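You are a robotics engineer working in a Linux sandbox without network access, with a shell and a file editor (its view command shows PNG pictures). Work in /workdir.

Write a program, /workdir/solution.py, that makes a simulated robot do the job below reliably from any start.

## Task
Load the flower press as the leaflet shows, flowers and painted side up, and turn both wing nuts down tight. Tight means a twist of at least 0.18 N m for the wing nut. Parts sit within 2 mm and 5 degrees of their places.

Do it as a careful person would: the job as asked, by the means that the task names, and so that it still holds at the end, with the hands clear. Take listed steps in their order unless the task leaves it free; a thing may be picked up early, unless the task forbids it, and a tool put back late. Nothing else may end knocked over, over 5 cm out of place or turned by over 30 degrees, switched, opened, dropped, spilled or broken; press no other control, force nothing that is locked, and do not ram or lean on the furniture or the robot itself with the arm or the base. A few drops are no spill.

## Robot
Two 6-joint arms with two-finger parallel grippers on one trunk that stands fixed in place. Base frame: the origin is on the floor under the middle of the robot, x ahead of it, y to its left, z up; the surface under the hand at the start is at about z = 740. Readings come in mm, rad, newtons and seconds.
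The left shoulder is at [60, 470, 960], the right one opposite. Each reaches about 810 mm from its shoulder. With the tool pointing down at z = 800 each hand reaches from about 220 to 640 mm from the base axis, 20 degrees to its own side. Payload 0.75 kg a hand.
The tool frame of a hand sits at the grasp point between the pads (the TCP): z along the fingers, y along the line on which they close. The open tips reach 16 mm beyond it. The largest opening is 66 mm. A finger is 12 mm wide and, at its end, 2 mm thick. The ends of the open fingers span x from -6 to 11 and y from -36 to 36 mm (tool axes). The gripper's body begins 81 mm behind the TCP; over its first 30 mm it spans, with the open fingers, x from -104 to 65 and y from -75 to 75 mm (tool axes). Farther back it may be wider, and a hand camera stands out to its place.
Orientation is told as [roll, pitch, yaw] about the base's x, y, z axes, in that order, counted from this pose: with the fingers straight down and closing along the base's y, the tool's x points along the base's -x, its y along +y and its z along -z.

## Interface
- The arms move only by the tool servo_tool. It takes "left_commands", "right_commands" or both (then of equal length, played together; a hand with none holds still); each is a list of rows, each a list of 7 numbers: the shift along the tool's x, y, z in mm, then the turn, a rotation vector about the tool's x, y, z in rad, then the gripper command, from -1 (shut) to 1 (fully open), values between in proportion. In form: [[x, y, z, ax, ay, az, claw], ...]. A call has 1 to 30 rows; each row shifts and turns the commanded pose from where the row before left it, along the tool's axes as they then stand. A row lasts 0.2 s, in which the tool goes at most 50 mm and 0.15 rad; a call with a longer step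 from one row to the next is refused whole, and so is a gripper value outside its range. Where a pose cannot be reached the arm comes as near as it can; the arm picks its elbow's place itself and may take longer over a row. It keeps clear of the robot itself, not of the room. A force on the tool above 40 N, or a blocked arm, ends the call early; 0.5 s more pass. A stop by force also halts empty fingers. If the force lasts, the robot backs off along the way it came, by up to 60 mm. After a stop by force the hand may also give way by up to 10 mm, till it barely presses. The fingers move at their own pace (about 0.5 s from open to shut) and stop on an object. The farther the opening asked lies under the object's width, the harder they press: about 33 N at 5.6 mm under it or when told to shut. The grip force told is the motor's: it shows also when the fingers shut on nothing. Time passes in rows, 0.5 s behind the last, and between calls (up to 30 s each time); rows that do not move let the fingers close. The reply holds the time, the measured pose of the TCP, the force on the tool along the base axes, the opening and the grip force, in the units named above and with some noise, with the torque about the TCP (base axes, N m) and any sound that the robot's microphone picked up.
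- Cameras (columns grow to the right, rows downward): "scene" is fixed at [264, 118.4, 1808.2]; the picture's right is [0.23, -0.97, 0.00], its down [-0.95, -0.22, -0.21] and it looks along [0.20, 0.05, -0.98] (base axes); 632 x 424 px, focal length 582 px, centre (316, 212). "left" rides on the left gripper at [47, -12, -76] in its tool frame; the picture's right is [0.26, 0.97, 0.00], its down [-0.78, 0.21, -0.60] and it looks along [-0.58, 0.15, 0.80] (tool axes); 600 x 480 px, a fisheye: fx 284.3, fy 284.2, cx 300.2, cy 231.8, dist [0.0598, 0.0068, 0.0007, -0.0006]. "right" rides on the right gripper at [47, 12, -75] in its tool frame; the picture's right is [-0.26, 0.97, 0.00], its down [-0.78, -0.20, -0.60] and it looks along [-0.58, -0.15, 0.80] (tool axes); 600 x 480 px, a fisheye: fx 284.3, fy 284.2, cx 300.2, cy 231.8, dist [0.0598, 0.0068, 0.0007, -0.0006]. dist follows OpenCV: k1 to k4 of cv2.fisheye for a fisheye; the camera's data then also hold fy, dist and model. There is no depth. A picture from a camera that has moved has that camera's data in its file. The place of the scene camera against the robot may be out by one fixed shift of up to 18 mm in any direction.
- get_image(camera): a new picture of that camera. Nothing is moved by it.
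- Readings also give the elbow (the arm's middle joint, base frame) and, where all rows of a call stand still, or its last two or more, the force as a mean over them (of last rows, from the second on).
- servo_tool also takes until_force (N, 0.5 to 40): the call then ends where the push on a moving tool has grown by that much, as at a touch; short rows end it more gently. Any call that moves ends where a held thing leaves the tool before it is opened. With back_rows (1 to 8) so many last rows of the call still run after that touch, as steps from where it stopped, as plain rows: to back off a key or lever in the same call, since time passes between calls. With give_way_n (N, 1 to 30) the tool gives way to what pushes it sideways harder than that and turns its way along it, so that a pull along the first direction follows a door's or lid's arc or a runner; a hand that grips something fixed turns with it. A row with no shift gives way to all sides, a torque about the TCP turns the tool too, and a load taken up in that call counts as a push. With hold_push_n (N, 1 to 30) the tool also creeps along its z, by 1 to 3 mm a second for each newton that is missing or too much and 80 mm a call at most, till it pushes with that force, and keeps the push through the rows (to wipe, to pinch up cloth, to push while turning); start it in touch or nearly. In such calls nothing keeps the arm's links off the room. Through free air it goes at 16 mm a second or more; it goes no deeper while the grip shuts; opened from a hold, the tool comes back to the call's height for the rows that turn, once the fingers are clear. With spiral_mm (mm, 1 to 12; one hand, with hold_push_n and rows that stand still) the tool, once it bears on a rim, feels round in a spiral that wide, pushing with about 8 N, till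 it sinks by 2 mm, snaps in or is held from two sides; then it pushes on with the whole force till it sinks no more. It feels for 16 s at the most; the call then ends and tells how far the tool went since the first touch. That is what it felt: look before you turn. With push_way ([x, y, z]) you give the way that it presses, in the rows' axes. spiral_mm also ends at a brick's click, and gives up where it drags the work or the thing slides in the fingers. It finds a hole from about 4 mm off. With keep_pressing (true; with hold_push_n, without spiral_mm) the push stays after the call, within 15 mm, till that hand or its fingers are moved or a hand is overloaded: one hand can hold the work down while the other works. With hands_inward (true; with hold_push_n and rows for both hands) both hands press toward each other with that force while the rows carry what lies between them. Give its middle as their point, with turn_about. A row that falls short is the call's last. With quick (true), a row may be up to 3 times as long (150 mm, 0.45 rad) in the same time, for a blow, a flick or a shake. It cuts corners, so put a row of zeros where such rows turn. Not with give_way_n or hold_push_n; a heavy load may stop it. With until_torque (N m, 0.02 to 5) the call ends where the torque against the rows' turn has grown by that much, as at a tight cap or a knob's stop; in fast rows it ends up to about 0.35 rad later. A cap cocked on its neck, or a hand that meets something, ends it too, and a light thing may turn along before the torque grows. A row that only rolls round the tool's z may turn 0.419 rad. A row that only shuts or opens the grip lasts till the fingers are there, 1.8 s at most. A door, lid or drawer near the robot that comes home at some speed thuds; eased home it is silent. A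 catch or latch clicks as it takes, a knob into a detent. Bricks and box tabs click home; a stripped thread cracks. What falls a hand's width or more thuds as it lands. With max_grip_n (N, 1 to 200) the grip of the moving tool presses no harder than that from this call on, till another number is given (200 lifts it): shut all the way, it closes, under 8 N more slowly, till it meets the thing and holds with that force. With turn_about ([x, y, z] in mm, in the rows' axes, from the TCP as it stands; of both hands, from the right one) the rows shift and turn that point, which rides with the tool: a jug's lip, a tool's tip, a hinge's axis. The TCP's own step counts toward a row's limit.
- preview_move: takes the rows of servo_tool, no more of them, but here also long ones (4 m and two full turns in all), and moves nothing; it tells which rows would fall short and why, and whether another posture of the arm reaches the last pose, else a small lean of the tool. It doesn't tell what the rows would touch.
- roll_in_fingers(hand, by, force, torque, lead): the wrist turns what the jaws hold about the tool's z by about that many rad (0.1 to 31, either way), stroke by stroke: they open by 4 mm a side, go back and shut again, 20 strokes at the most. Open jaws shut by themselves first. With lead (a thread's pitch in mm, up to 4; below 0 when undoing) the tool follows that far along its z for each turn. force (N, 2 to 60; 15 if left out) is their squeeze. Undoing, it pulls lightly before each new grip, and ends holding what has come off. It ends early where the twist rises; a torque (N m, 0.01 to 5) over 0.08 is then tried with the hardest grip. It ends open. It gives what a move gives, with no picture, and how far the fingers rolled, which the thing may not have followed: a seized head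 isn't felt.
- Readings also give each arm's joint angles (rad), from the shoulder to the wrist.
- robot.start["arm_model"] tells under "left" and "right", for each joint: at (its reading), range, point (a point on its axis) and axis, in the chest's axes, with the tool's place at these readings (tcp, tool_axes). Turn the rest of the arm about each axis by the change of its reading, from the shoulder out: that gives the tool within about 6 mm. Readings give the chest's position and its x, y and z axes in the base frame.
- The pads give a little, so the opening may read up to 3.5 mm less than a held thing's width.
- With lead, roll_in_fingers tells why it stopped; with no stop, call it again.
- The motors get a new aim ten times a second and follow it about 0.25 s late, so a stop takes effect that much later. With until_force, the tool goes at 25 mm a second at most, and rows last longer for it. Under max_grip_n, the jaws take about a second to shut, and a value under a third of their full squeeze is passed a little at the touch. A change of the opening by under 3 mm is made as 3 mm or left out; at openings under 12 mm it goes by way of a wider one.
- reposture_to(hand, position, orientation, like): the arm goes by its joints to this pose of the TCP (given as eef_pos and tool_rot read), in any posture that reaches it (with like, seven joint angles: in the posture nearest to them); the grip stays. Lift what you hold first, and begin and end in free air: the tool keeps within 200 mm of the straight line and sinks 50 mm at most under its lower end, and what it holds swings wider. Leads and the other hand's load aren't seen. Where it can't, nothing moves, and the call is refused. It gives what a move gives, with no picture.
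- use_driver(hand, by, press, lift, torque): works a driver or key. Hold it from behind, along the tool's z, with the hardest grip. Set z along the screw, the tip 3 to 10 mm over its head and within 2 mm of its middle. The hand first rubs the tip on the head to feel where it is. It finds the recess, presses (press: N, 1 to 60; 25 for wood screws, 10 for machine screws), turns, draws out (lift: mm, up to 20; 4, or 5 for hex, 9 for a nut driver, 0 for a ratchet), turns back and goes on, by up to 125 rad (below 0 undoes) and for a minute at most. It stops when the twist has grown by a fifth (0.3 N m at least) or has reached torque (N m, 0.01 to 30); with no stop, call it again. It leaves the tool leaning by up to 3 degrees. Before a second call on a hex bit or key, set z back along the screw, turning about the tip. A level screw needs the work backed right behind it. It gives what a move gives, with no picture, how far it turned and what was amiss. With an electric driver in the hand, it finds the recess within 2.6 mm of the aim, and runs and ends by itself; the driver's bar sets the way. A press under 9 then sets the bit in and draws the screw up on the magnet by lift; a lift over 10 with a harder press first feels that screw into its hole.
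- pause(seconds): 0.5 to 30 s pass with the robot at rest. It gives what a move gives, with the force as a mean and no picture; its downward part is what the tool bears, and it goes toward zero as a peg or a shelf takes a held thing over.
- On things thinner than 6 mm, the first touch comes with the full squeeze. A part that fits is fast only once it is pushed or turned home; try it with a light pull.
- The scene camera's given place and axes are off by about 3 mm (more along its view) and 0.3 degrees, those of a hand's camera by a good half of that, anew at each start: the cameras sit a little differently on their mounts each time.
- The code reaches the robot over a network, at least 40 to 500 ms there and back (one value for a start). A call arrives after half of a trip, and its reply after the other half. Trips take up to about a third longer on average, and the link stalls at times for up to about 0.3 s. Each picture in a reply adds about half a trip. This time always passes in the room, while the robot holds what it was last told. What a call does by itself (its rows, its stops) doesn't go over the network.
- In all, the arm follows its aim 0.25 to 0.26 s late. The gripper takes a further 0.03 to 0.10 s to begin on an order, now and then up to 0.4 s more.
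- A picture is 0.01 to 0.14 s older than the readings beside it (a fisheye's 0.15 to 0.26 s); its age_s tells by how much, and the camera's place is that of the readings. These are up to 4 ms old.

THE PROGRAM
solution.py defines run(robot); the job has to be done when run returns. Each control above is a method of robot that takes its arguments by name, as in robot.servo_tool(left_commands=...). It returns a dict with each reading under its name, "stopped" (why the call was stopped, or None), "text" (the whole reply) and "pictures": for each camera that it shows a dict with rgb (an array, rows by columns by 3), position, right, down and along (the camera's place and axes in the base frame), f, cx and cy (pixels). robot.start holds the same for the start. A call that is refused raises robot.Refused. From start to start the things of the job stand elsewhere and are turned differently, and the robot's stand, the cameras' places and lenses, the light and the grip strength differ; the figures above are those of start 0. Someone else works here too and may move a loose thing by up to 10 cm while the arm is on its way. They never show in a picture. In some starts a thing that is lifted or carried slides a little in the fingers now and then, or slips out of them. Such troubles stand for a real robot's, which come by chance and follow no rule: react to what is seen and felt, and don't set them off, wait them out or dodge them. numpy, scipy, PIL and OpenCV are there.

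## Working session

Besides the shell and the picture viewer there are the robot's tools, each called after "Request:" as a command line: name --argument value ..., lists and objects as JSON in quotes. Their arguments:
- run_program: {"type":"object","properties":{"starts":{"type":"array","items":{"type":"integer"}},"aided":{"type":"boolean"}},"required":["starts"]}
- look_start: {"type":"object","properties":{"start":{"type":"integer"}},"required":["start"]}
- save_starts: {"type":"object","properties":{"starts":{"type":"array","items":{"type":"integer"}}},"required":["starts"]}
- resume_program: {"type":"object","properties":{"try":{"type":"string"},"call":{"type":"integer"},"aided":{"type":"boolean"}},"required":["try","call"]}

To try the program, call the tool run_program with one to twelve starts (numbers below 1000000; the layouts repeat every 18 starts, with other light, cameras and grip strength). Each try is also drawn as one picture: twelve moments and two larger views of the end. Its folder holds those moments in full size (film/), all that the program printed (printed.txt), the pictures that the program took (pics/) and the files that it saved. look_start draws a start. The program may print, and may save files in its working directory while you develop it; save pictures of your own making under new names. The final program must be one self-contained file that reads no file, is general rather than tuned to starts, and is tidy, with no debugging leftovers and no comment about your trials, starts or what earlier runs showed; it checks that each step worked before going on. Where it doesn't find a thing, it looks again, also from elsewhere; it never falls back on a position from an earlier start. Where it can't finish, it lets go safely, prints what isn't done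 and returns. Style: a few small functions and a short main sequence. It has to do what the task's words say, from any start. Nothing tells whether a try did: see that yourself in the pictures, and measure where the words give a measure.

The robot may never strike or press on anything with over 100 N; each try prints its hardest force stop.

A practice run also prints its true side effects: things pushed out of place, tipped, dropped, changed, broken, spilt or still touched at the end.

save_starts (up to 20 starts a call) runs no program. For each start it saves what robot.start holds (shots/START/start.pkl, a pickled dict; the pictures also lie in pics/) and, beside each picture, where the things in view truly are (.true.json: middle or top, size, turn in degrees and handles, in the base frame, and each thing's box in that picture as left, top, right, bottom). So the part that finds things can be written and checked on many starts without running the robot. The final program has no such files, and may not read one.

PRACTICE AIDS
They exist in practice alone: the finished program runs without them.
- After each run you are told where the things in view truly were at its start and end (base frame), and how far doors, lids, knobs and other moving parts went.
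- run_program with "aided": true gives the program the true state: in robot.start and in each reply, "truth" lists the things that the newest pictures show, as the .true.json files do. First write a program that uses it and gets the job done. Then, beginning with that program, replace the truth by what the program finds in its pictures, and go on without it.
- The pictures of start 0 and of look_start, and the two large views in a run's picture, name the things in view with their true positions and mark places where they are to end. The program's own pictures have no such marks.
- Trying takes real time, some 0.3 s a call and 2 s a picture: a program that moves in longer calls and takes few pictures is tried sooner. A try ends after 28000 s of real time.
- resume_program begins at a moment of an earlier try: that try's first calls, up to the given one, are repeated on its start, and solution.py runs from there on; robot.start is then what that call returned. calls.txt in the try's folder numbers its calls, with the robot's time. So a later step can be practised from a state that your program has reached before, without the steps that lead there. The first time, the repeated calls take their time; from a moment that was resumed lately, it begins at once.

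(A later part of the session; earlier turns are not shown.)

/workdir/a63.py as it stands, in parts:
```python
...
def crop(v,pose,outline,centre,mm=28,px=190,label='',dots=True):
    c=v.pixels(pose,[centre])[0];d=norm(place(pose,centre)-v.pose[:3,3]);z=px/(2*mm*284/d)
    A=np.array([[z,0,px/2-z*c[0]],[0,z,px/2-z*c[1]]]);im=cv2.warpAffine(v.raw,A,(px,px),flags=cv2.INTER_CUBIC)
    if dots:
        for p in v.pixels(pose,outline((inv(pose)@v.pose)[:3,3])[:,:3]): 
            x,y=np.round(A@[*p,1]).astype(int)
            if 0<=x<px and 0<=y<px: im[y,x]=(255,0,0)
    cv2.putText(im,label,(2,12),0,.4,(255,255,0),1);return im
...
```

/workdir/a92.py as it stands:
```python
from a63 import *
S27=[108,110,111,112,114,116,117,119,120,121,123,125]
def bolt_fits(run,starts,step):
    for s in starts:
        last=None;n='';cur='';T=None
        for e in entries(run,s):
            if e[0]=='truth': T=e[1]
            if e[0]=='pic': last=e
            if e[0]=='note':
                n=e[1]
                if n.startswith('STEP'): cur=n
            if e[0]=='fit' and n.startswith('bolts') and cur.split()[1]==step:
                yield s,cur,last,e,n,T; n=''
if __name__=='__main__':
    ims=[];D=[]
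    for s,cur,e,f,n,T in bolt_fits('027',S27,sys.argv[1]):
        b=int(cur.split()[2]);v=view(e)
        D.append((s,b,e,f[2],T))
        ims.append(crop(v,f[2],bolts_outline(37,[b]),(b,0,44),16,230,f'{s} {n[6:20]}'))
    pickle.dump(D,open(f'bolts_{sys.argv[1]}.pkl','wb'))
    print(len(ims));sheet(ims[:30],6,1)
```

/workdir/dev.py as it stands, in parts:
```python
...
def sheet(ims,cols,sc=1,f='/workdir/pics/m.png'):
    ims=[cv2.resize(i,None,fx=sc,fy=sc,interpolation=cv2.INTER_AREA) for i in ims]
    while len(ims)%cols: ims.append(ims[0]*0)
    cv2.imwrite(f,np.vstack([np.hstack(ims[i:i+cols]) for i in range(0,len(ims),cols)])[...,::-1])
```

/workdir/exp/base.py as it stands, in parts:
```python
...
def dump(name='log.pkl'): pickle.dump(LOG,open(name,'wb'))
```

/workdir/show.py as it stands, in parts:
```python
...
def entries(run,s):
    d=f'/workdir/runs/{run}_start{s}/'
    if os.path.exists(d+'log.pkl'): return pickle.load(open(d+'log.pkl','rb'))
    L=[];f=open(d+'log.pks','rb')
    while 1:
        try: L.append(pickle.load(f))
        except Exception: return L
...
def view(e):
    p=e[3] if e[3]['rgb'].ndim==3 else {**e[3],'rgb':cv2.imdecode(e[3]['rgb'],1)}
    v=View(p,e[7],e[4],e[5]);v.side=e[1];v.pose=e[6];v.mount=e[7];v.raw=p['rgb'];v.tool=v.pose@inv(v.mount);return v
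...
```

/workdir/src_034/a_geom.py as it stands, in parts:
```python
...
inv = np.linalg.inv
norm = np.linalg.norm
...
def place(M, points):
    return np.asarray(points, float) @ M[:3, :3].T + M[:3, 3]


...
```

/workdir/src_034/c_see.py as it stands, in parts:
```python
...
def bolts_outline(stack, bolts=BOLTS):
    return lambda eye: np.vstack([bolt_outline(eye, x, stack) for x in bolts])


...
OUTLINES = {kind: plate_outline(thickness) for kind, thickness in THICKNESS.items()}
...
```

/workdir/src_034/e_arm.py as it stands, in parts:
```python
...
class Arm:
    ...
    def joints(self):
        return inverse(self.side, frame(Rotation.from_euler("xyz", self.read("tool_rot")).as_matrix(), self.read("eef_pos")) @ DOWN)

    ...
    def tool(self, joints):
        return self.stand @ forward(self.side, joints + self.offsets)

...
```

View /workdir/pics/m.png

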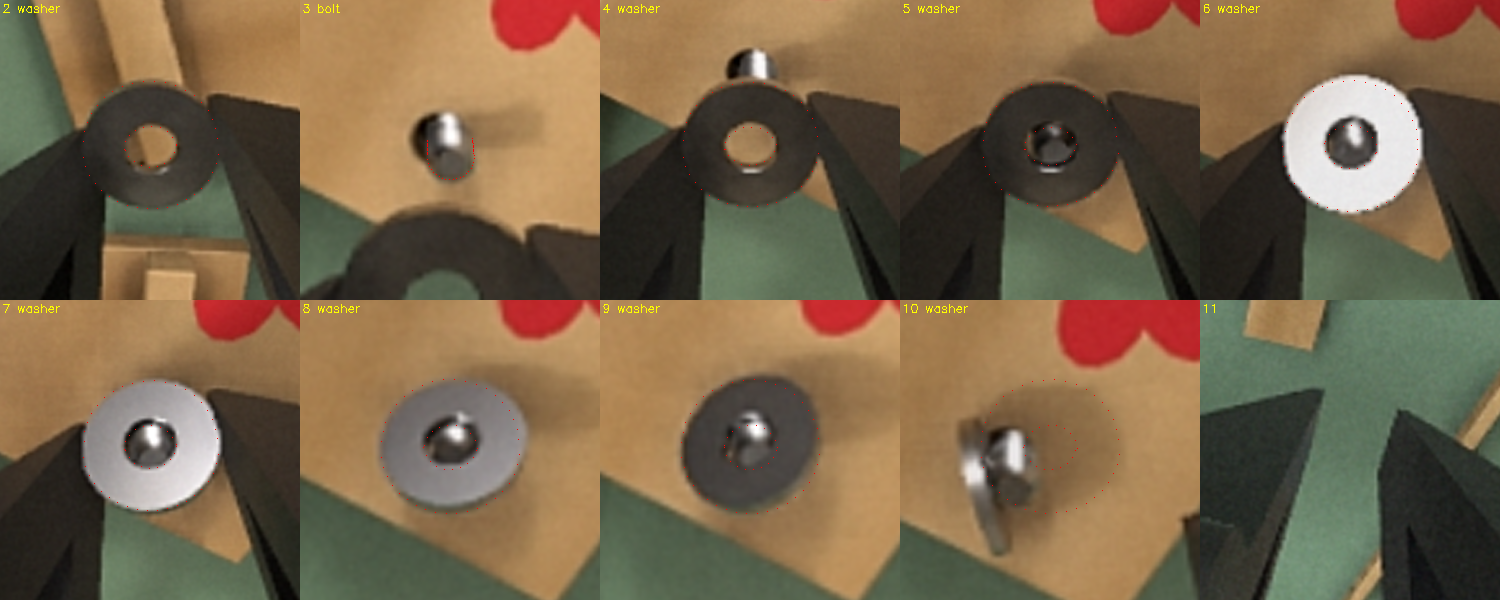

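```bash
cd /workdir && cat > a141.py <<'EOF'
from a92 import *
import os,re
D=[]
for run in('030','032','034'):
  for d in sorted(os.listdir('runs')):
    if not d.startswith(run): continue
    s=int(d.split('start')[1]);cur=None;T=None
    for e in entries(run,s):
        if e[0]=='truth': T=e[1]
        if e[0]=='note' and e[1].startswith('STEP'):
            cur=None
            if e[1].split()[1] in('add_washer','start_nut'):
                cur=dict(run=run,s=s,step=e[1].split()[1],bolt=int(e[1].split()[2]),ev=[]);D.append(cur)
        if cur is not None:
            if e[0]=='pic': cur['ev'].append(e+(T,))
            elif e[0] in('note','fit','move'): cur['ev'].append(e)
            if e[0]=='note' and e[1].startswith('TROUBLE'): cur=None
pickle.dump(D,open('ins.pkl','wb'))
print(len(D))
EOF
python a141.py; cat > a142.py <<'EOF'
from a92 import *
import re
D=pickle.load(open('ins.pkl','rb'))
for i,c in enumerate(D):
    if c['step']!=sys.argv[1]: continue
    N=[e[1] for e in c['ev'] if e[0]=='note']
    if not any(n.startswith('lined') for n in N): continue
    g=lambda p:[n for n in N if n.startswith(p)]
    num=lambda n:[float(x) for x in re.findall(r'-?\d+\.\d*',n)]
    ih=[num(n) for n in g('in hand')]
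    print(i,c['run'],c['s'],c['bolt'],g('plan')[0].split("'")[1][0],'bolts',num(g('bolts')[-1])[:2],num(g('bolts')[-1])[-1],'| hover',ih[1][:2],round(ih[1][4]),'held',ih[1][-3:],'| up',num(g('lined')[0])[-1],'sunk',[num(n)[0] for n in g('SUNK')],'tilts',[round(x[4]) for x in ih[2:]],'seat',[num(n)[3] for n in g('seated')],[n[8:40] for n in g('TROUBLE')])
EOF
python a142.py add_washer
```

```text
182
0 030 126 -70 l bolts [0.61, -1.18] 0.06 | hover [-0.38, -0.09] 54 held [2.94, 0.49, 10.74] | up 5.55 sunk [6.5] tilts [12] seat [0.79] []
1 030 126 70 l bolts [1.1, -0.61] 0.1 | hover [0.02, 0.12] -3 held [2.14, 0.15, 11.33] | up 4.76 sunk [6.58] tilts [72] seat [0.83] []
4 030 127 -70 r bolts [0.21, -0.87] -0.04 | hover [-0.44, -0.51] 63 held [2.54, -0.59, 10.51] | up 5.05 sunk [0.48, 4.98] tilts [-27, -47] seat [0.83] []
5 030 127 70 l bolts [-3.21, 0.86] -0.03 | hover [0.05, -0.07] 0 held [2.76, 0.14, 11.79] | up 4.38 sunk [6.21] tilts [99] seat [0.83] []
8 030 129 -70 r bolts [1.08, -0.8] -0.06 | hover [-0.06, -0.15] -50 held [2.59, -0.12, 10.04] | up 6.15 sunk [4.62] tilts [86] seat [0.83] []
9 030 129 70 r bolts [-0.11, -0.62] 0.11 | hover [0.08, 0.09] -6 held [1.88, 0.03, 11.32] | up 5.73 sunk [0.51, 7.94] tilts [-10, -15] seat [0.83] []
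12 030 131 -70 r bolts [0.56, -0.96] -0.01 | hover [-0.0, -0.14] -3 held [2.37, -0.12, 9.88] | up 6.05 sunk [5.9] tilts [95] seat [0.83] []
13 030 131 70 l bolts [0.84, -1.25] 0.21 | hover [0.07, -0.03] -6 held [2.27, 0.07, 10.63] | up 4.65 sunk [6.14] tilts [87] seat [0.83] []
16 030 132 -70 l bolts [0.43, -0.61] -0.11 | hover [0.05, -0.0] 6 held [3.09, 0.18, 11.32] | up 5.93 sunk [1.78, 6.05] tilts [108, 20] seat [0.83] []
17 030 132 70 l bolts [0.72, -0.83] 0.04 | hover [-0.08, 0.27] -22 held [3.11, 0.12, 10.59] | up 4.95 sunk [4.99] tilts [76] seat [0.83] []
25 030 133 -70 l bolts [1.38, -0.18] 0.05 | hover [-0.02, -0.16] -5 held [2.33, -0.06, 10.79] | up 3.49 sunk [-0.84, 4.22] tilts [68, -72] seat [0.29, 0.77] []
26 030 133 70 l bolts [1.07, -0.88] 0.03 | hover [-0.03, 0.09] -2 held [2.35, -0.08, 7.46] | up 5.42 sunk [2.39, 2.37, 2.83] tilts [-45, -15, 54] seat [] ['the washer did not go onto the p']
27 030 133 70 l bolts [1.0, -0.05] -0.02 | hover [-0.01, 0.03] 0 held [2.17, -0.02, 10.47] | up 5.72 sunk [5.65] tilts [90] seat [0.83] []
34 030 136 -70 l bolts [0.09, -0.2] 0.06 | hover [0.01, 0.15] -1 held [1.97, 0.3, 11.07] | up -0.88 sunk [6.98] tilts [75] seat [0.81] []
35 030 136 70 l bolts [0.39, -0.27] -0.06 | hover [-0.1, -0.01] 4 held [2.67, 0.23, 10.37] | up 4.35 sunk [4.16] tilts [85] seat [0.83] []
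39 030 139 -70 l bolts [1.26, -0.37] 0.1 | hover [0.09, -0.34] 4 held [2.2, 0.13, 10.49] | up 7.29 sunk [5.17] tilts [5] seat [0.83] []
40 030 139 70 l bolts [1.43, -0.52] -0.15 | hover [0.04, 0.25] -7 held [2.17, 0.13, 10.73] | up 6.13 sunk [5.51] tilts [112] seat [0.83] []
43 030 140 -70 l bolts [0.75, -0.18] 0.03 | hover [-0.09, -0.09] -7 held [3.09, 0.04, 11.17] | up 8.16 sunk [0.54, 1.85, 5.54] tilts [-87, -50, -37] seat [0.27, 0.21, 0.19] ['the washer does not lie around i']
44 030 140 -70 l bolts [0.97, 0.05] -0.03 | hover [0.01, 0.07] 3 held [3.52, 0.05, 11.48] | up 6.75 sunk [5.89] tilts [-6] seat [0.83] []
47 030 140 70 r bolts [-0.4, 0.82] -0.05 | hover [1.29, -0.0] 23 held [3.44, -0.08, 15.15] | up 5.06 sunk [6.24] tilts [138] seat [0.83] []
52 030 142 -70 l bolts [0.9, -1.2] 0.05 | hover [-0.02, 0.02] 2 held [2.52, -0.19, 10.76] | up 2.0 sunk [7.02] tilts [-7] seat [0.83] []
53 030 142 70 r bolts [0.74, -1.23] -0.06 | hover [-0.02, -0.03] 4 held [2.28, -0.08, 11.72] | up 10.47 sunk [5.91] tilts [85] seat [0.83] []
58 030 143 -70 l bolts [0.16, -0.46] -0.15 | hover [-0.1, -0.01] 13 held [2.33, -0.05, 10.95] | up 4.13 sunk [6.4] tilts [70] seat [0.83] []
59 030 143 70 l bolts [0.75, -0.73] 0.09 | hover [0.02, 0.01] 1 held [2.24, -0.05, 11.19] | up 3.99 sunk [5.53] tilts [93] seat [0.83] []
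62 032 146 -70 l bolts [-0.11, -0.44] 0.45 | hover [0.14, 0.11] -17 held [3.26, 0.05, 11.34] | up 6.49 sunk [-0.59, -0.2] tilts [1, -7, 4] seat [] ['the washer is not in the fingers']
63 032 146 -70 r bolts [-0.29, 0.28] 0.65 | hover [-0.08, -0.0] 8 held [0.69, 0.26, 15.13] | up 4.76 sunk [5.66] tilts [48] seat [0.83] []
64 032 146 70 l bolts [0.78, 0.89] 0.69 | hover [-0.04, -0.03] -2 held [2.11, -0.01, 10.75] | up 4.0 sunk [6.33] tilts [81] seat [0.83] []
67 032 148 -70 l bolts [0.13, -0.37] 0.71 | hover [-0.01, -0.02] -2 held [2.25, 0.29, 10.24] | up 2.3 sunk [6.49] tilts [89] seat [0.83] []
68 032 148 70 l bolts [1.89, -0.75] 0.41 | hover [-0.02, 0.1] 2 held [3.26, 0.36, 11.89] | up 4.92 sunk [-0.26, 7.15] tilts [-9, 111] seat [0.83] []
71 032 150 -70 l bolts [0.7, -0.37] 0.72 | hover [0.25, 0.13] -26 held [2.88, -0.03, 10.83] | up 3.93 sunk [6.02] tilts [100] seat [0.83] []
72 032 150 70 l bolts [0.38, -0.52] 0.65 | hover [0.07, -0.03] -1 held [2.4, 0.02, 11.29] | up 4.09 sunk [6.85] tilts [90] seat [0.83] []
75 032 151 -70 l bolts [-0.57, 0.3] 0.35 | hover [-0.11, -0.02] -3 held [2.06, 0.24, 10.79] | up 14.56 sunk [-1.12, 1.48, 2.06] tilts [63, -17, -120] seat [] ['the washer did not go onto the p']
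76 032 151 -70 l bolts [0.71, -0.8] 0.7 | hover [0.04, 0.01] 1 held [2.61, 0.09, 11.06] | up 2.65 sunk [6.62] tilts [101] seat [0.83] []
77 032 151 70 l bolts [0.09, -0.34] 0.64 | hover [-0.1, -0.25] 10 held [2.05, 0.01, 11.37] | up 5.33 sunk [-0.15, 7.91] tilts [66, 3] seat [0.83] []
80 032 152 -70 r bolts [0.37, -0.71] 0.68 | hover [0.12, 0.1] -17 held [2.61, -0.12, 11.1] | up 5.89 sunk [-0.37, 5.9] tilts [34, -121] seat [0.83] []
81 032 152 70 l bolts [0.02, -0.35] 0.68 | hover [-0.06, 0.23] 19 held [2.36, 0.36, 11.04] | up 4.43 sunk [6.39] tilts [65] seat [0.83] []
84 032 153 -70 r bolts [1.07, 0.26] 0.74 | hover [0.06, 0.3] -11 held [3.52, 0.22, 11.52] | up 4.56 sunk [4.01] tilts [-1] seat [0.83] []
85 032 153 70 r bolts [0.18, -0.3] 0.61 | hover [-0.57, -0.31] 71 held [1.49, 0.0, 10.91] | up 5.13 sunk [-0.0, 6.33] tilts [-2, -30] seat [0.42, 0.83] []
88 032 155 -70 l bolts [1.09, -1.0] 0.76 | hover [0.08, -0.08] 6 held [3.65, 0.19, 10.86] | up 6.4 sunk [5.51] tilts [112] seat [0.83] []
89 032 155 70 l bolts [0.5, -1.12] 0.69 | hover [0.04, -0.05] -6 held [2.65, 0.22, 10.31] | up 6.23 sunk [0.15, 6.6] tilts [62, 44] seat [0.83] []
92 032 156 -70 l bolts [0.07, -0.01] 0.78 | hover [-0.31, 0.68] 80 held [2.52, 0.55, 9.14] | up 7.56 sunk [3.25, 3.56] tilts [29, -4] seat [0.83] []
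93 032 156 70 l bolts [-3.59, 0.6] 0.63 | hover [0.02, -0.16] 8 held [2.96, 0.16, 10.71] | up 4.85 sunk [4.0] tilts [78] seat [0.83] []
96 032 158 -70 l bolts [0.63, -1.03] 0.57 | hover [0.16, 0.14] -26 held [3.15, 0.06, 11.84] | up 5.74 sunk [4.28] tilts [69] seat [0.83] []
97 032 158 70 l bolts [-0.46, -0.68] 0.68 | hover [0.04, 0.01] -4 held [2.6, 0.02, 10.67] | up 4.05 sunk [6.37] tilts [95] seat [0.83] []
100 032 159 -70 l bolts [0.11, -1.11] 0.7 | hover [-0.78, -0.09] 100 held [1.59, -0.15, 11.06] | up 4.63 sunk [3.47, 6.72] tilts [-7, 23] seat [0.83] []
101 032 159 70 l bolts [0.32, -0.82] 0.65 | hover [-0.05, 0.02] -23 held [0.75, -0.01, 10.03] | up 4.52 sunk [3.06, 6.21] tilts [-29, 104] seat [0.83] []
104 032 160 -70 l bolts [0.61, 0.83] 0.67 | hover [-0.39, 0.3] 55 held [2.41, 0.28, 11.4] | up 2.36 sunk [6.74] tilts [29] seat [0.81] []
105 032 160 70 r bolts [0.74, -1.29] 0.71 | hover [0.01, -0.02] -6 held [2.62, 0.24, 10.91] | up 6.93 sunk [4.24] tilts [-8] seat [0.83] []
108 032 161 -70 l bolts [-0.25, -0.36] 0.67 | hover [-0.47, 0.3] 80 held [1.46, 0.62, 10.22] | up 7.83 sunk [0.47, 6.34] tilts [-1, -133] seat [0.83] []
109 032 161 70 l bolts [1.2, -0.58] 0.67 | hover [-0.01, 0.01] 5 held [3.36, 0.25, 11.68] | up 4.55 sunk [4.34] tilts [103] seat [0.83] []
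112 034 146 -70 l bolts [-0.23, -0.13] 0.61 | hover [-0.34, 0.47] 31 held [2.89, 0.11, 10.96] | up -4.07 sunk [6.05] tilts [6] seat [0.83] []
113 034 146 70 l bolts [0.09, 0.02] 0.72 | hover [0.06, 0.15] -3 held [2.87, -0.08, 10.02] | up 5.7 sunk [6.14] tilts [75] seat [0.81] []
116 034 148 -70 l bolts [0.3, -0.55] 0.73 | hover [0.04, 0.1] 14 held [2.92, 0.27, 10.62] | up 4.71 sunk [0.17, 6.56] tilts [74, 25] seat [0.83] []
117 034 148 70 l bolts [0.38, -0.26] 0.66 | hover [-0.02, -0.14] 1 held [1.97, 0.17, 11.34] | up 5.82 sunk [5.96] tilts [100] seat [0.83] []
120 034 156 -70 l bolts [-0.02, -0.17] 0.73 | hover [-0.41, 0.65] 86 held [1.84, 0.54, 11.98] | up 1.9 sunk [2.5] tilts [-104, 0] seat [] ['the washer is not in the fingers']
121 034 156 -70 l bolts [0.12, -0.32] 0.51 | hover [-0.16, -0.18] 24 held [2.98, 0.14, 10.45] | up 7.85 sunk [5.3] tilts [68] seat [0.83] []
122 034 156 70 r bolts [-1.02, -0.77] 0.75 | hover [0.84, 0.61] 50 held [4.36, 0.28, 16.03] | up 6.4 sunk [5.82] tilts [98] seat [0.83] []
125 034 159 -70 l bolts [0.84, -0.35] 0.67 | hover [-0.37, 0.12] 58 held [3.17, 0.64, 10.16] | up 4.06 sunk [6.07] tilts [15] seat [0.83] []
126 034 159 70 l bolts [0.1, -0.08] 0.65 | hover [-0.05, 0.03] -28 held [2.36, 0.4, 10.1] | up 7.37 sunk [1.72, 6.29] tilts [41, 76] seat [0.83] []
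129 034 160 -70 l bolts [0.18, -0.32] 0.57 | hover [-0.39, 0.2] 68 held [2.53, 0.14, 10.79] | up 1.91 sunk [0.11, 2.51] tilts [16, -29, 3] seat [] ['the washer is not in the fingers']
130 034 160 -70 r bolts [-0.76, -0.44] 0.54 | hover [-0.61, -0.58] 88 held [1.13, -0.57, 11.77] | up 4.67 sunk [0.07, 2.77, 3.62] tilts [-8, -103, -118] seat [0.38, 0.83] []
131 034 160 70 r bolts [-0.06, -0.48] 0.72 | hover [0.51, -0.05] 3 held [4.88, -0.12, 15.35] | up 25.53 sunk [-14.33, -9.99, 6.43] tilts [0, 14, 4] seat [0.79] []
134 034 162 -70 l bolts [0.3, -0.41] 0.68 | hover [0.05, -0.07] -3 held [2.55, 0.2, 11.36] | up 9.18 sunk [4.36] tilts [68] seat [0.83] []
135 034 162 70 l bolts [0.69, 0.3] 0.66 | hover [0.02, 0.01] -6 held [1.24, 0.09, 10.79] | up 4.07 sunk [0.59, 7.86] tilts [82, 22] seat [0.83] []
139 034 163 -70 l bolts [0.02, -0.25] 0.59 | hover [-0.38, 1.06] 77 held [1.74, 1.12, 9.94] | up 6.07 sunk [-0.5] tilts [-61, 2] seat [] ['the washer is not in the fingers']
140 034 163 -70 l bolts [0.96, -0.18] 0.62 | hover [0.07, 0.09] -1 held [2.26, 0.12, 10.37] | up 5.78 sunk [5.75] tilts [-54] seat [0.83] []
149 034 165 -70 r bolts [1.3, -0.88] 0.72 | hover [-0.4, 0.0] 59 held [3.88, 0.41, 12.31] | up 4.37 sunk [-0.11, 2.98, 3.5] tilts [14, -156, 24] seat [0.65, 0.56, 0.48] ['the washer does not lie around i']
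150 034 165 -70 r bolts [0.85, -1.19] 0.41 | hover [0.04, -0.2] -2 held [3.86, 0.53, 13.12] | up 6.77 sunk [6.47] tilts [-20] seat [0.75] []
153 034 165 70 r bolts [0.07, 0.61] 0.66 | hover [-0.52, -0.01] 37 held [1.13, 0.65, 14.12] | up 5.02 sunk [0.68, 2.66, 2.69] tilts [-139, 105, 26] seat [] ['the washer did not go onto the p']
159 034 167 -70 r bolts [0.91, -0.87] 0.72 | hover [-0.49, -0.17] 56 held [1.6, 0.04, 11.98] | up 5.23 sunk [-0.03, 4.0] tilts [-58, 46] seat [0.83] []
160 034 167 70 l bolts [0.83, -0.88] 0.65 | hover [-0.36, 0.45] 37 held [2.69, 0.22, 11.66] | up 5.52 sunk [6.7] tilts [34] seat [0.83] []
170 034 169 -70 l bolts [0.5, -0.59] 0.74 | hover [0.04, 0.08] 3 held [2.24, 0.16, 11.27] | up 3.87 sunk [6.55] tilts [110] seat [0.83] []
171 034 169 70 l bolts [0.7, -0.57] 0.68 | hover [-0.03, 0.1] 1 held [2.67, 0.19, 11.75] | up 4.98 sunk [4.84] tilts [102] seat [0.83] []
174 034 172 -70 l bolts [0.89, -1.06] 0.79 | hover [0.11, 0.11] -2 held [1.78, 0.23, 10.35] | up 6.69 sunk [5.16] tilts [3] seat [0.83] []
175 034 172 70 l bolts [0.23, -1.03] 0.66 | hover [0.0, -0.04] -17 held [3.4, 0.18, 10.81] | up 4.65 sunk [6.55] tilts [104] seat [0.83] []
178 034 175 -70 l bolts [0.97, -1.08] 0.69 | hover [0.05, 0.05] 7 held [2.91, 0.1, 10.24] | up 5.62 sunk [5.64] tilts [112] seat [0.83] []
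179 034 175 70 l bolts [0.48, 0.03] 0.67 | hover [0.04, -0.11] -12 held [2.71, 0.18, 11.34] | up 4.57 sunk [6.82] tilts [84] seat [0.83] []
```

```bash
cd /workdir && cat > a143.py <<'EOF'
from a92 import *
import re
D=pickle.load(open('ins.pkl','rb'))
def seq(c):
    out=[];N=[]
    for e in c['ev']:
        if e[0]=='pic': out.append(dict(pic=e,notes=[],fits=[],moves=[]))
        elif out: out[-1][{'note':'notes','fit':'fits','move':'moves'}[e[0]]].append(e)
    return out
if __name__=='__main__':
  ims=[]
  for i in eval(sys.argv[1]):
    c=D[i];S=seq(c)
    k=next(k for k,p in enumerate(S) if any(n[1].startswith('lined') for n in p['notes']))
    for j in eval(sys.argv[2]):
        if k+j>=len(S): continue
        p=S[k+j];v=view(p['pic']);v.raw=(255*(v.raw/255.)**.6).astype(np.uint8)
        kind,pose=p['fits'][-1][1:]
        if isinstance(kind,str): ims.append(crop(v,pose,OUTLINES[kind],(0,0,0),12,230,f'{i} {j} {v.side}',eval(sys.argv[3])))
        else: ims.append(crop(v,pose,bolts_outline(37,[c['bolt']]),(c['bolt'],0,46),12,230,f'{i} {j}',eval(sys.argv[3])))
  sheet(ims,int(sys.argv[4]),1)
EOF
python a143.py "[4,9,16,25,43,62,68,77,80,85,89,108,116,126,129,130,135,139,149,153,159,26,92,120]" "[1]" False 6
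```

```text
(no output)
```

View /workdir/pics/m.png

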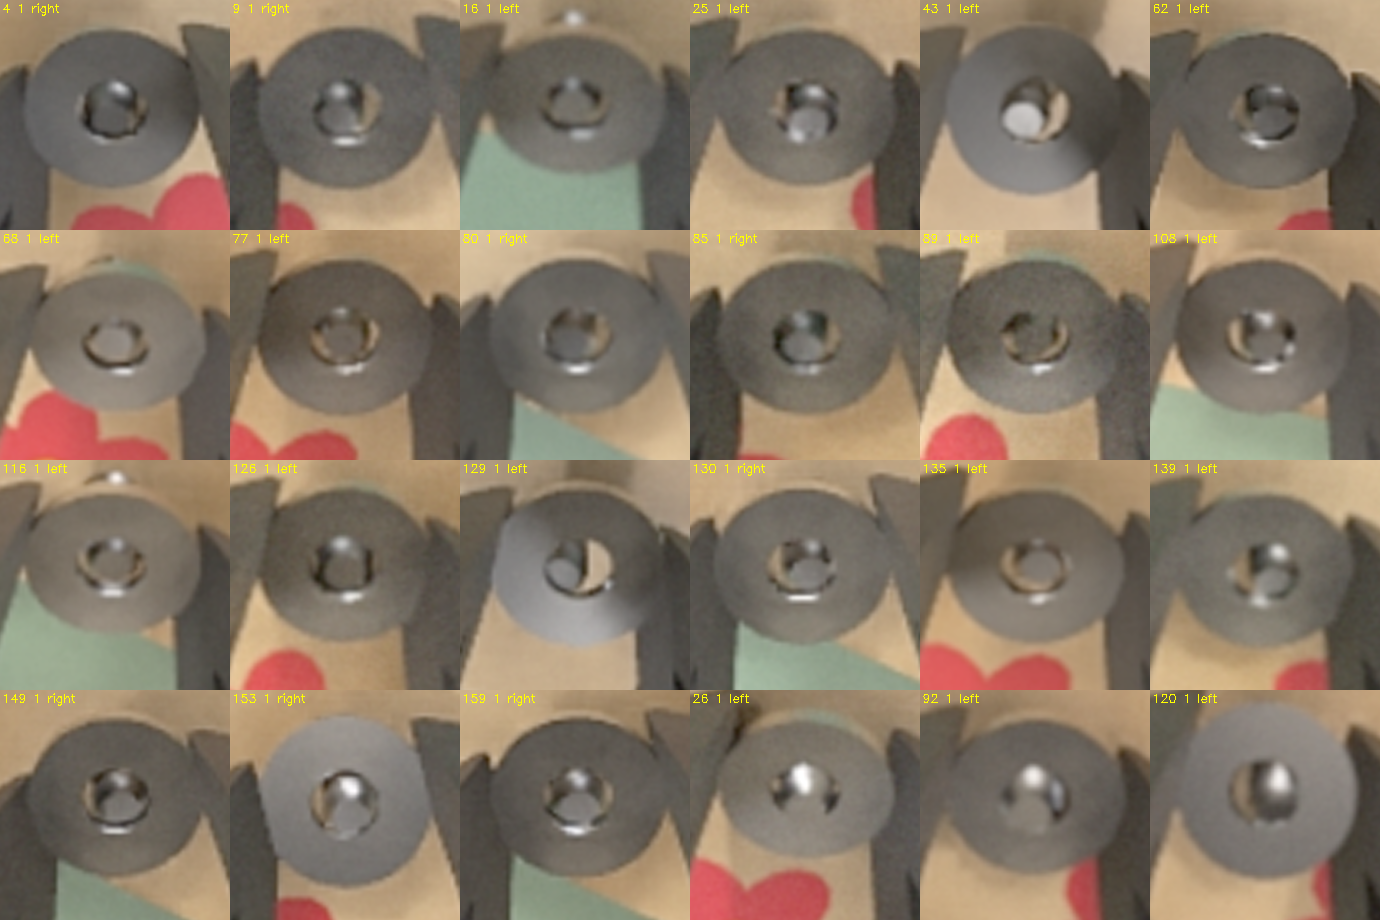

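```bash
cd /workdir && cat > a144.py <<'EOF'
from a143 import *
np.set_printoptions(precision=2,suppress=True,linewidth=220)
def parts(c):
    S=seq(c)
    k=next((k for k,p in enumerate(S) if any(n[1].startswith('lined') for n in p['notes'])),None)
    if k is None or k+1>=len(S): return
    return S,k
if __name__=='__main__':
  for i,c in enumerate(D):
    if c['step']!='add_washer' or not parts(c): continue
    S,k=parts(c)
    vb,vh,vd,vp=(view(S[j]['pic']) for j in(k-1,k,k+1,k-2))
    press=S[k-1]['fits'][-1][2];tip=place(press,(c['bolt'],0,48))
    held0=inv(vp.tool)@S[k-2]['fits'][-1][2];held1=inv(vh.tool)@S[k]['fits'][-1][2]
    # tip relative to hole, in tool axes (x,y), by readings at the first dip
    R=vd.tool[:3,:3];ex=R[:,0]*(1,1,0);ex/=norm(ex);ey=R[:,1]*(1,1,0);ey/=norm(ey)
    o=[tip-place(vd.tool@h,(0,0,-2)) for h in(held1,held0)]
    sunk=[float(re.search(r'\[ ?(-?[\d.]+)',n[1]).group(1)) for p in S for n in p['notes'] if n[1].startswith('SUNK')]
    look=vd.pose[:3,3]-tip
    print(i,vd.side[0],c['bolt'],'used',np.array([o[0]@ex,o[0]@ey]),'clean',np.array([o[1]@ex,o[1]@ey]),'sunk',sunk,'view',round(np.degrees(np.arccos(look[2]/norm(look)))),'dq',((vd.joints-vb.joints)*1e3).round(), 'q5',vd.joints[5].round(1))
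EOF
python a144.py
```

```text
0 l -70 used [1.5  1.52] clean [1.21 1.43] sunk [6.5] view 31 dq [ 23.  83.  19. -55. -75.  38.] q5 1.9
1 l 70 used [-2.37  1.16] clean [-2.36  1.28] sunk [6.58] view 30 dq [   2.   92.   41.    3. -112.   -5.] q5 0.5
4 r -70 used [-0.16  0.62] clean [-0.51  0.11] sunk [0.48, 4.98] view 29 dq [ -21.   49.   97.   42. -198.  -46.] q5 -0.5
5 l 70 used [-1.63  1.03] clean [-1.58  0.97] sunk [6.21] view 28 dq [   4.   80.   48.    2. -118.   -2.] q5 0.5
8 r -70 used [1.06 1.34] clean [0.94 1.19] sunk [4.62] view 27 dq [ -24.   87.   46.   48. -132.  -47.] q5 1.8
9 r 70 used [-0.67 -1.45] clean [-0.61 -1.37] sunk [0.51, 7.94] view 27 dq [  -5.   56.   46.    9. -112.    1.] q5 1.9
12 r -70 used [1.   2.06] clean [1.   1.91] sunk [5.9] view 29 dq [  -5.   95.   35.    3. -117.   -7.] q5 1.9
13 l 70 used [-0.86  1.25] clean [-0.8   1.22] sunk [6.14] view 29 dq [   2.   88.   43.    6. -117.   -2.] q5 0.5
16 l -70 used [ 0.83 -0.58] clean [ 0.9  -0.57] sunk [1.78, 6.05] view 36 dq [ -1.  77.  11.  -9. -86.  16.] q5 0.5
17 l 70 used [-0.87  0.53] clean [-0.99  0.81] sunk [4.99] view 29 dq [ -8. 106.  14.   6. -84.  -9.] q5 0.5
25 l -70 used [ 0.46 -0.18] clean [ 0.43 -0.33] sunk [-0.84, 4.22] view 26 dq [   1.   31.   90.    2. -129.    1.] q5 -1.9
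26 l 70 used [-0.68  0.2 ] clean [-0.7   0.29] sunk [2.39, 2.37, 2.83] view 38 dq [   0.   99.   33.  -10. -118.   10.] q5 0.7
27 l 70 used [-0.69  0.79] clean [-0.7   0.82] sunk [5.65] view 38 dq [  -6.  113.   20.   -9. -119.    4.] q5 0.7
34 l -70 used [0.93 1.11] clean [0.94 1.27] sunk [6.98] view 29 dq [   2.   37.  114.   -4. -142.   -0.] q5 1.8
35 l 70 used [-1.78  0.46] clean [-1.88  0.45] sunk [4.16] view 28 dq [   5.   78.   54.    3. -123.   -2.] q5 0.3
39 l -70 used [-0.1   0.36] clean [0.   0.02] sunk [5.17] view 39 dq [ -3.  88.   9.  -1. -96.   4.] q5 0.4
40 l 70 used [-1.04  0.75] clean [-1.02  0.99] sunk [5.51] view 39 dq [  -5.  117.    5.  -16. -100.   14.] q5 0.6
43 l -70 used [-0.51 -0.41] clean [-0.61 -0.5 ] sunk [0.54, 1.85, 5.54] view 25 dq [   3.   36.   85.    8. -124.   -7.] q5 1.9
44 l -70 used [-0.57  0.97] clean [-0.56  1.05] sunk [5.89] view 36 dq [ -1.  95.   7.  -6. -94.   5.] q5 0.4
47 r 70 used [-1.05  0.67] clean [0.35 0.69] sunk [6.24] view 39 dq [  -1.   69.   46.  -18. -130.   12.] q5 0.5
52 l -70 used [1.25 1.51] clean [1.24 1.54] sunk [7.02] view 29 dq [   2.   49.   82.   -2. -121.    3.] q5 1.9
53 r 70 used [-0.93  0.98] clean [-0.94  0.96] sunk [5.91] view 38 dq [ -6. 102. -16. -13. -71.  -4.] q5 0.8
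58 l -70 used [-0.78  0.4 ] clean [-0.85  0.39] sunk [6.4] view 30 dq [   5.   49.   84.  -11. -142.   -3.] q5 0.3
59 l 70 used [-0.9   0.99] clean [-0.88  1.  ] sunk [5.53] view 39 dq [  -6.  129.    2.  -22. -111.   26.] q5 0.6
62 l -70 used [-0.11  0.67] clean [-0.01  0.78] sunk [-0.59, -0.2] view 26 dq [  10.   43.   71.  -21. -112.   10.] q5 -2.0
63 r -70 used [-0.77 -1.47] clean [-0.81 -1.48] sunk [5.66] view 30 dq [   0.   91.   38.    9. -123.   -5.] q5 -0.5
64 l 70 used [-0.97  0.49] clean [-1.02  0.46] sunk [6.33] view 28 dq [   0.   86.   42.   -1. -114.    3.] q5 0.5
67 l -70 used [ 1.05 -1.25] clean [ 1.04 -1.27] sunk [6.49] view 28 dq [   3.   36.  109.   -3. -140.   -2.] q5 -1.9
68 l 70 used [ 0.34 -0.45] clean [ 0.32 -0.35] sunk [-0.26, 7.15] view 36 dq [-13. 112. -14.  -9. -90.   1.] q5 0.6
71 l -70 used [-1.14  0.28] clean [-0.93  0.41] sunk [6.02] view 39 dq [ -8. 107. -21.   8. -54.  -8.] q5 0.5
72 l 70 used [-2.16  1.35] clean [-2.1   1.32] sunk [6.85] view 29 dq [   4.   93.   42.   -7. -114.   13.] q5 0.5
75 l -70 used [-0.21  0.41] clean [-0.32  0.4 ] sunk [-1.12, 1.48, 2.06] view 26 dq [   4.   49.   65.   -5. -104.   -7.] q5 -1.9
76 l -70 used [-1.33  0.62] clean [-1.29  0.64] sunk [6.62] view 39 dq [  1.  86.  11.  -6. -87.  13.] q5 0.5
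77 l 70 used [ 0.16 -0.12] clean [ 0.08 -0.37] sunk [-0.15, 7.91] view 26 dq [  12.   71.   53.  -15. -124.    4.] q5 0.5
80 r -70 used [-0.67 -0.95] clean [-0.59 -0.84] sunk [-0.37, 5.9] view 27 dq [  -7.   80.   31.   20. -113.   -8.] q5 1.8
81 l 70 used [-1.12  0.76] clean [-1.15  0.98] sunk [6.39] view 29 dq [   6.   75.   65.  -10. -146.    6.] q5 0.5
84 r -70 used [0.69 1.21] clean [0.72 1.5 ] sunk [4.01] view 37 dq [ -21.  103.   37.  -11. -128.    7.] q5 1.8
85 r 70 used [-0.43 -0.47] clean [-0.89 -0.78] sunk [-0.0, 6.33] view 32 dq [ 26.  97. -17. -67. -47.  55.] q5 2.0
88 l -70 used [-1.31  0.64] clean [-1.22  0.56] sunk [5.51] view 38 dq [ -2.  87.  13.   1. -94.  -2.] q5 0.3
89 l 70 used [-0.05 -0.1 ] clean [-0.01 -0.15] sunk [0.15, 6.6] view 26 dq [   3.   74.   41.    2. -107.   -5.] q5 0.3
92 l -70 used [ 1.14 -1.44] clean [ 0.83 -0.76] sunk [3.25, 3.56] view 31 dq [-30.  97. -17.  79. -43. -31.] q5 -1.9
93 l 70 used [-0.64  0.61] clean [-0.61  0.45] sunk [4.0] view 28 dq [  -1.   81.   42.   -4. -116.  -13.] q5 0.6
96 l -70 used [0.72 1.19] clean [0.8  1.33] sunk [4.28] view 28 dq [  -7.   12.  158.   21. -167.   -5.] q5 1.9
97 l 70 used [-0.98  0.79] clean [-0.95  0.81] sunk [6.37] view 30 dq [   1.   86.   45.    1. -116.   -4.] q5 0.4
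100 l -70 used [-0.09  0.37] clean [-0.69  0.28] sunk [3.47, 6.72] view 34 dq [  20.    2.  178.  -42. -265.   32.] q5 0.4
101 l 70 used [-0.25  0.87] clean [-0.33  0.89] sunk [3.06, 6.21] view 27 dq [ -6. 112.  20.  13. -94. -19.] q5 0.5
104 l -70 used [1.27 2.34] clean [1.   2.63] sunk [6.74] view 32 dq [  21.   54.   74.  -62. -105.   32.] q5 1.9
105 r 70 used [-0.88  0.17] clean [-0.88  0.15] sunk [4.24] view 38 dq [ -5.  98. -17.   4. -60. -18.] q5 0.5
108 l -70 used [ 0.1  -0.09] clean [-0.28  0.21] sunk [0.47, 6.34] view 32 dq [  16.  -27.  199.  -31. -249.   16.] q5 0.3
109 l 70 used [-1.03  0.3 ] clean [-1.03  0.32] sunk [4.34] view 38 dq [  -3.  118.   14.  -18. -124.   27.] q5 0.5
112 l -70 used [ 1.15 -1.42] clean [ 0.87 -0.95] sunk [6.05] view 31 dq [ -6.  64.  48.  22. -93.  -9.] q5 -2.0
113 l 70 used [0.09 1.48] clean [0.15 1.63] sunk [6.14] view 27 dq [   7.   92.   34.    5. -117.   -2.] q5 1.8
116 l -70 used [0.07 0.08] clean [0.14 0.18] sunk [0.17, 6.56] view 36 dq [   1.   66.   32.   -3. -109.    1.] q5 0.1
117 l 70 used [-1.48  1.46] clean [-1.5   1.33] sunk [5.96] view 39 dq [  -6.  117.    8.  -18. -100.    8.] q5 0.6
120 l -70 used [-0.93  0.56] clean [-1.1  1.2] sunk [2.5] view 34 dq [-26.  99. -37.  76. -31. -51.] q5 -2.0
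121 l -70 used [ 1.37 -1.69] clean [ 1.24 -1.86] sunk [5.3] view 29 dq [ -7.  68.  47.  26. -94. -16.] q5 -1.9
122 r 70 used [-1.59 -0.03] clean [-0.39  0.55] sunk [5.82] view 36 dq [  -4.   49.  108.   10. -190.   -4.] q5 -0.1
125 l -70 used [-1.29  0.93] clean [-1.6   1.05] sunk [6.07] view 33 dq [  16.   23.  141.  -26. -210.   18.] q5 0.4
126 l 70 used [ 0.04 -0.05] clean [-0.05 -0.01] sunk [1.72, 6.29] view 25 dq [ -3. 107.  12.  10. -82.  -7.] q5 0.5
129 l -70 used [-0.64 -2.11] clean [-0.91 -1.91] sunk [0.11, 2.51] view 30 dq [ 25.  82.   2. -71. -64.  35.] q5 1.9
130 r -70 used [0.05 1.04] clean [-0.34  0.47] sunk [0.07, 2.77, 3.62] view 32 dq [ 29.  98. -18. -87. -45.  83.] q5 2.0
131 r 70 used [-1.73  3.13] clean [-1.2  3.1] sunk [-14.33, -9.99, 6.43] view 26 dq [   4.  115. -136.    3.   15.  -49.] q5 -2.0
134 l -70 used [0.69 0.66] clean [0.73 0.59] sunk [4.36] view 28 dq [   4.   53.   61.   -2. -104.   -6.] q5 1.9
135 l 70 used [0.87 0.51] clean [0.87 0.52] sunk [0.59, 7.86] view 27 dq [  -4.   89.   24.    2. -101.   -7.] q5 0.4
139 l -70 used [-0.64  0.03] clean [-0.94  1.09] sunk [-0.5] view 32 dq [-26. 112. -56.  68. -14. -41.] q5 -2.0
140 l -70 used [0.99 1.31] clean [1.06 1.4 ] sunk [5.75] view 28 dq [   2.   55.   74.   -1. -112.    6.] q5 1.9
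149 r -70 used [-0.23 -0.29] clean [-0.45 -0.29] sunk [-0.11, 2.98, 3.5] view 29 dq [ 22. 102.  -3. -65. -63.  57.] q5 1.9
150 r -70 used [0.34 1.38] clean [0.37 1.16] sunk [6.47] view 37 dq [ -32.  102.   19.   -1. -109.   -2.] q5 1.8
153 r 70 used [-0.25 -0.16] clean [-0.6  -0.18] sunk [0.68, 2.66, 2.69] view 29 dq [ 14.  71.  21. -35. -78.  13.] q5 2.0
159 r -70 used [-0.61 -0.04] clean [-0.95 -0.2 ] sunk [-0.03, 4.0] view 31 dq [ 23.  97.   5. -55. -81.  54.] q5 1.9
160 l 70 used [-1.23  0.09] clean [-1.5   0.54] sunk [6.7] view 32 dq [  12.   73.   74.  -26. -162.   29.] q5 0.6
170 l -70 used [-1.41  0.39] clean [-1.36  0.47] sunk [6.55] view 38 dq [  -2.   86.   18.   -5. -104.    3.] q5 0.5
171 l 70 used [-1.58  1.49] clean [-1.6   1.59] sunk [4.84] view 37 dq [ -5. 111.   3. -19. -95.  14.] q5 0.7
174 l -70 used [-0.56 -0.4 ] clean [-0.46 -0.29] sunk [5.16] view 39 dq [  2.  95.  -6.   0. -83.  -0.] q5 0.0
175 l 70 used [-1.79  0.42] clean [-1.82  0.38] sunk [6.55] view 28 dq [  6.  96.  25.   6. -93.   5.] q5 0.4
178 l -70 used [-0.6   0.06] clean [-0.54  0.11] sunk [5.64] view 39 dq [  2.  95.   2.  -7. -88.  13.] q5 0.5
179 l 70 used [0.47 1.47] clean [0.48 1.35] sunk [6.82] view 27 dq [   0.   93.   39.   13. -118.    0.] q5 1.8
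```

```bash
cd /workdir && ls -l --time-style=full-iso runs/034_start175/ | head -40; head -5 runs/034_start175/calls.txt; ls runs | tail -30 | tr '\n' ' '
```

```text
total 69300
-rw-r--r-- 1 agent agent    20968 1970-01-01 00:00:00.000000000 +0000 calls.txt
drwxr-xr-x 2 agent agent     4096 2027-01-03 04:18:22.403947445 +0000 film
-rw-r--r-- 1 agent agent  1349748 1970-01-01 00:00:00.000000000 +0000 film.png
-rw-r--r-- 1 agent agent 65502255 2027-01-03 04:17:51.635945974 +0000 log.pks
-rw-r--r-- 1 agent agent    24465 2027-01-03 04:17:48.822310086 +0000 notes.txt
drwxr-xr-x 2 agent agent    16384 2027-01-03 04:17:48.670997160 +0000 pics
-rw-r--r-- 1 agent agent       50 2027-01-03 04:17:51.635945974 +0000 printed.txt
-rw-r--r-- 1 agent agent    81220 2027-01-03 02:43:31.240055504 +0000 solution.py
-rw-r--r-- 1 agent agent   206607 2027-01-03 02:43:32.603221835 +0000 state_0.pkl
-rw-r--r-- 1 agent agent   233023 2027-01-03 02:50:41.333319212 +0000 state_149.pkl
-rw-r--r-- 1 agent agent   232601 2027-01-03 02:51:36.770763180 +0000 state_176.pkl
-rw-r--r-- 1 agent agent   232424 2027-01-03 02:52:57.809698927 +0000 state_212.pkl
-rw-r--r-- 1 agent agent   232249 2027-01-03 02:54:12.370636461 +0000 state_248.pkl
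-rw-r--r-- 1 agent agent   232066 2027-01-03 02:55:25.609832046 +0000 state_284.pkl
-rw-r--r-- 1 agent agent   231888 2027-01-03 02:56:32.949323390 +0000 state_315.pkl
-rw-r--r-- 1 agent agent   231711 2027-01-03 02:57:49.646047886 +0000 state_350.pkl
-rw-r--r-- 1 agent agent   231535 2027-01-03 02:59:24.387504722 +0000 state_384.pkl
-rw-r--r-- 1 agent agent   231357 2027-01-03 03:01:04.334865285 +0000 state_423.pkl
-rw-r--r-- 1 agent agent   231181 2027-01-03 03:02:21.450827316 +0000 state_463.pkl
-rw-r--r-- 1 agent agent   230998 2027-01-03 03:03:50.174143864 +0000 state_496.pkl
-rw-r--r-- 1 agent agent   230793 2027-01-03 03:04:52.888262285 +0000 state_519.pkl
-rw-r--r-- 1 agent agent   230627 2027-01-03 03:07:02.135079928 +0000 state_553.pkl
-rw-r--r-- 1 agent agent   230450 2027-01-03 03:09:06.660514825 +0000 state_582.pkl
-rw-r--r-- 1 agent agent   230464 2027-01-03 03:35:54.138154010 +0000 state_739.pkl
-rw-r--r-- 1 agent agent   232884 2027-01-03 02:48:56.926931724 +0000 state_94.pkl
1 3.7 s servo_tool
2 5.5 s servo_tool
3 10.5 s servo_tool
4 10.7 s get_image
5 13.7 s servo_tool
030_start142 030_start143 031_start131 032_start146 032_start148 032_start150 032_start151 032_start152 032_start153 032_start155 032_start156 032_start158 032_start159 032_start160 032_start161 033_start146 033_start152 033_start155 034_start146 034_start148 034_start156 034_start159 034_start160 034_start162 034_start163 034_start165 034_start167 034_start169 034_start172 034_start175 
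```

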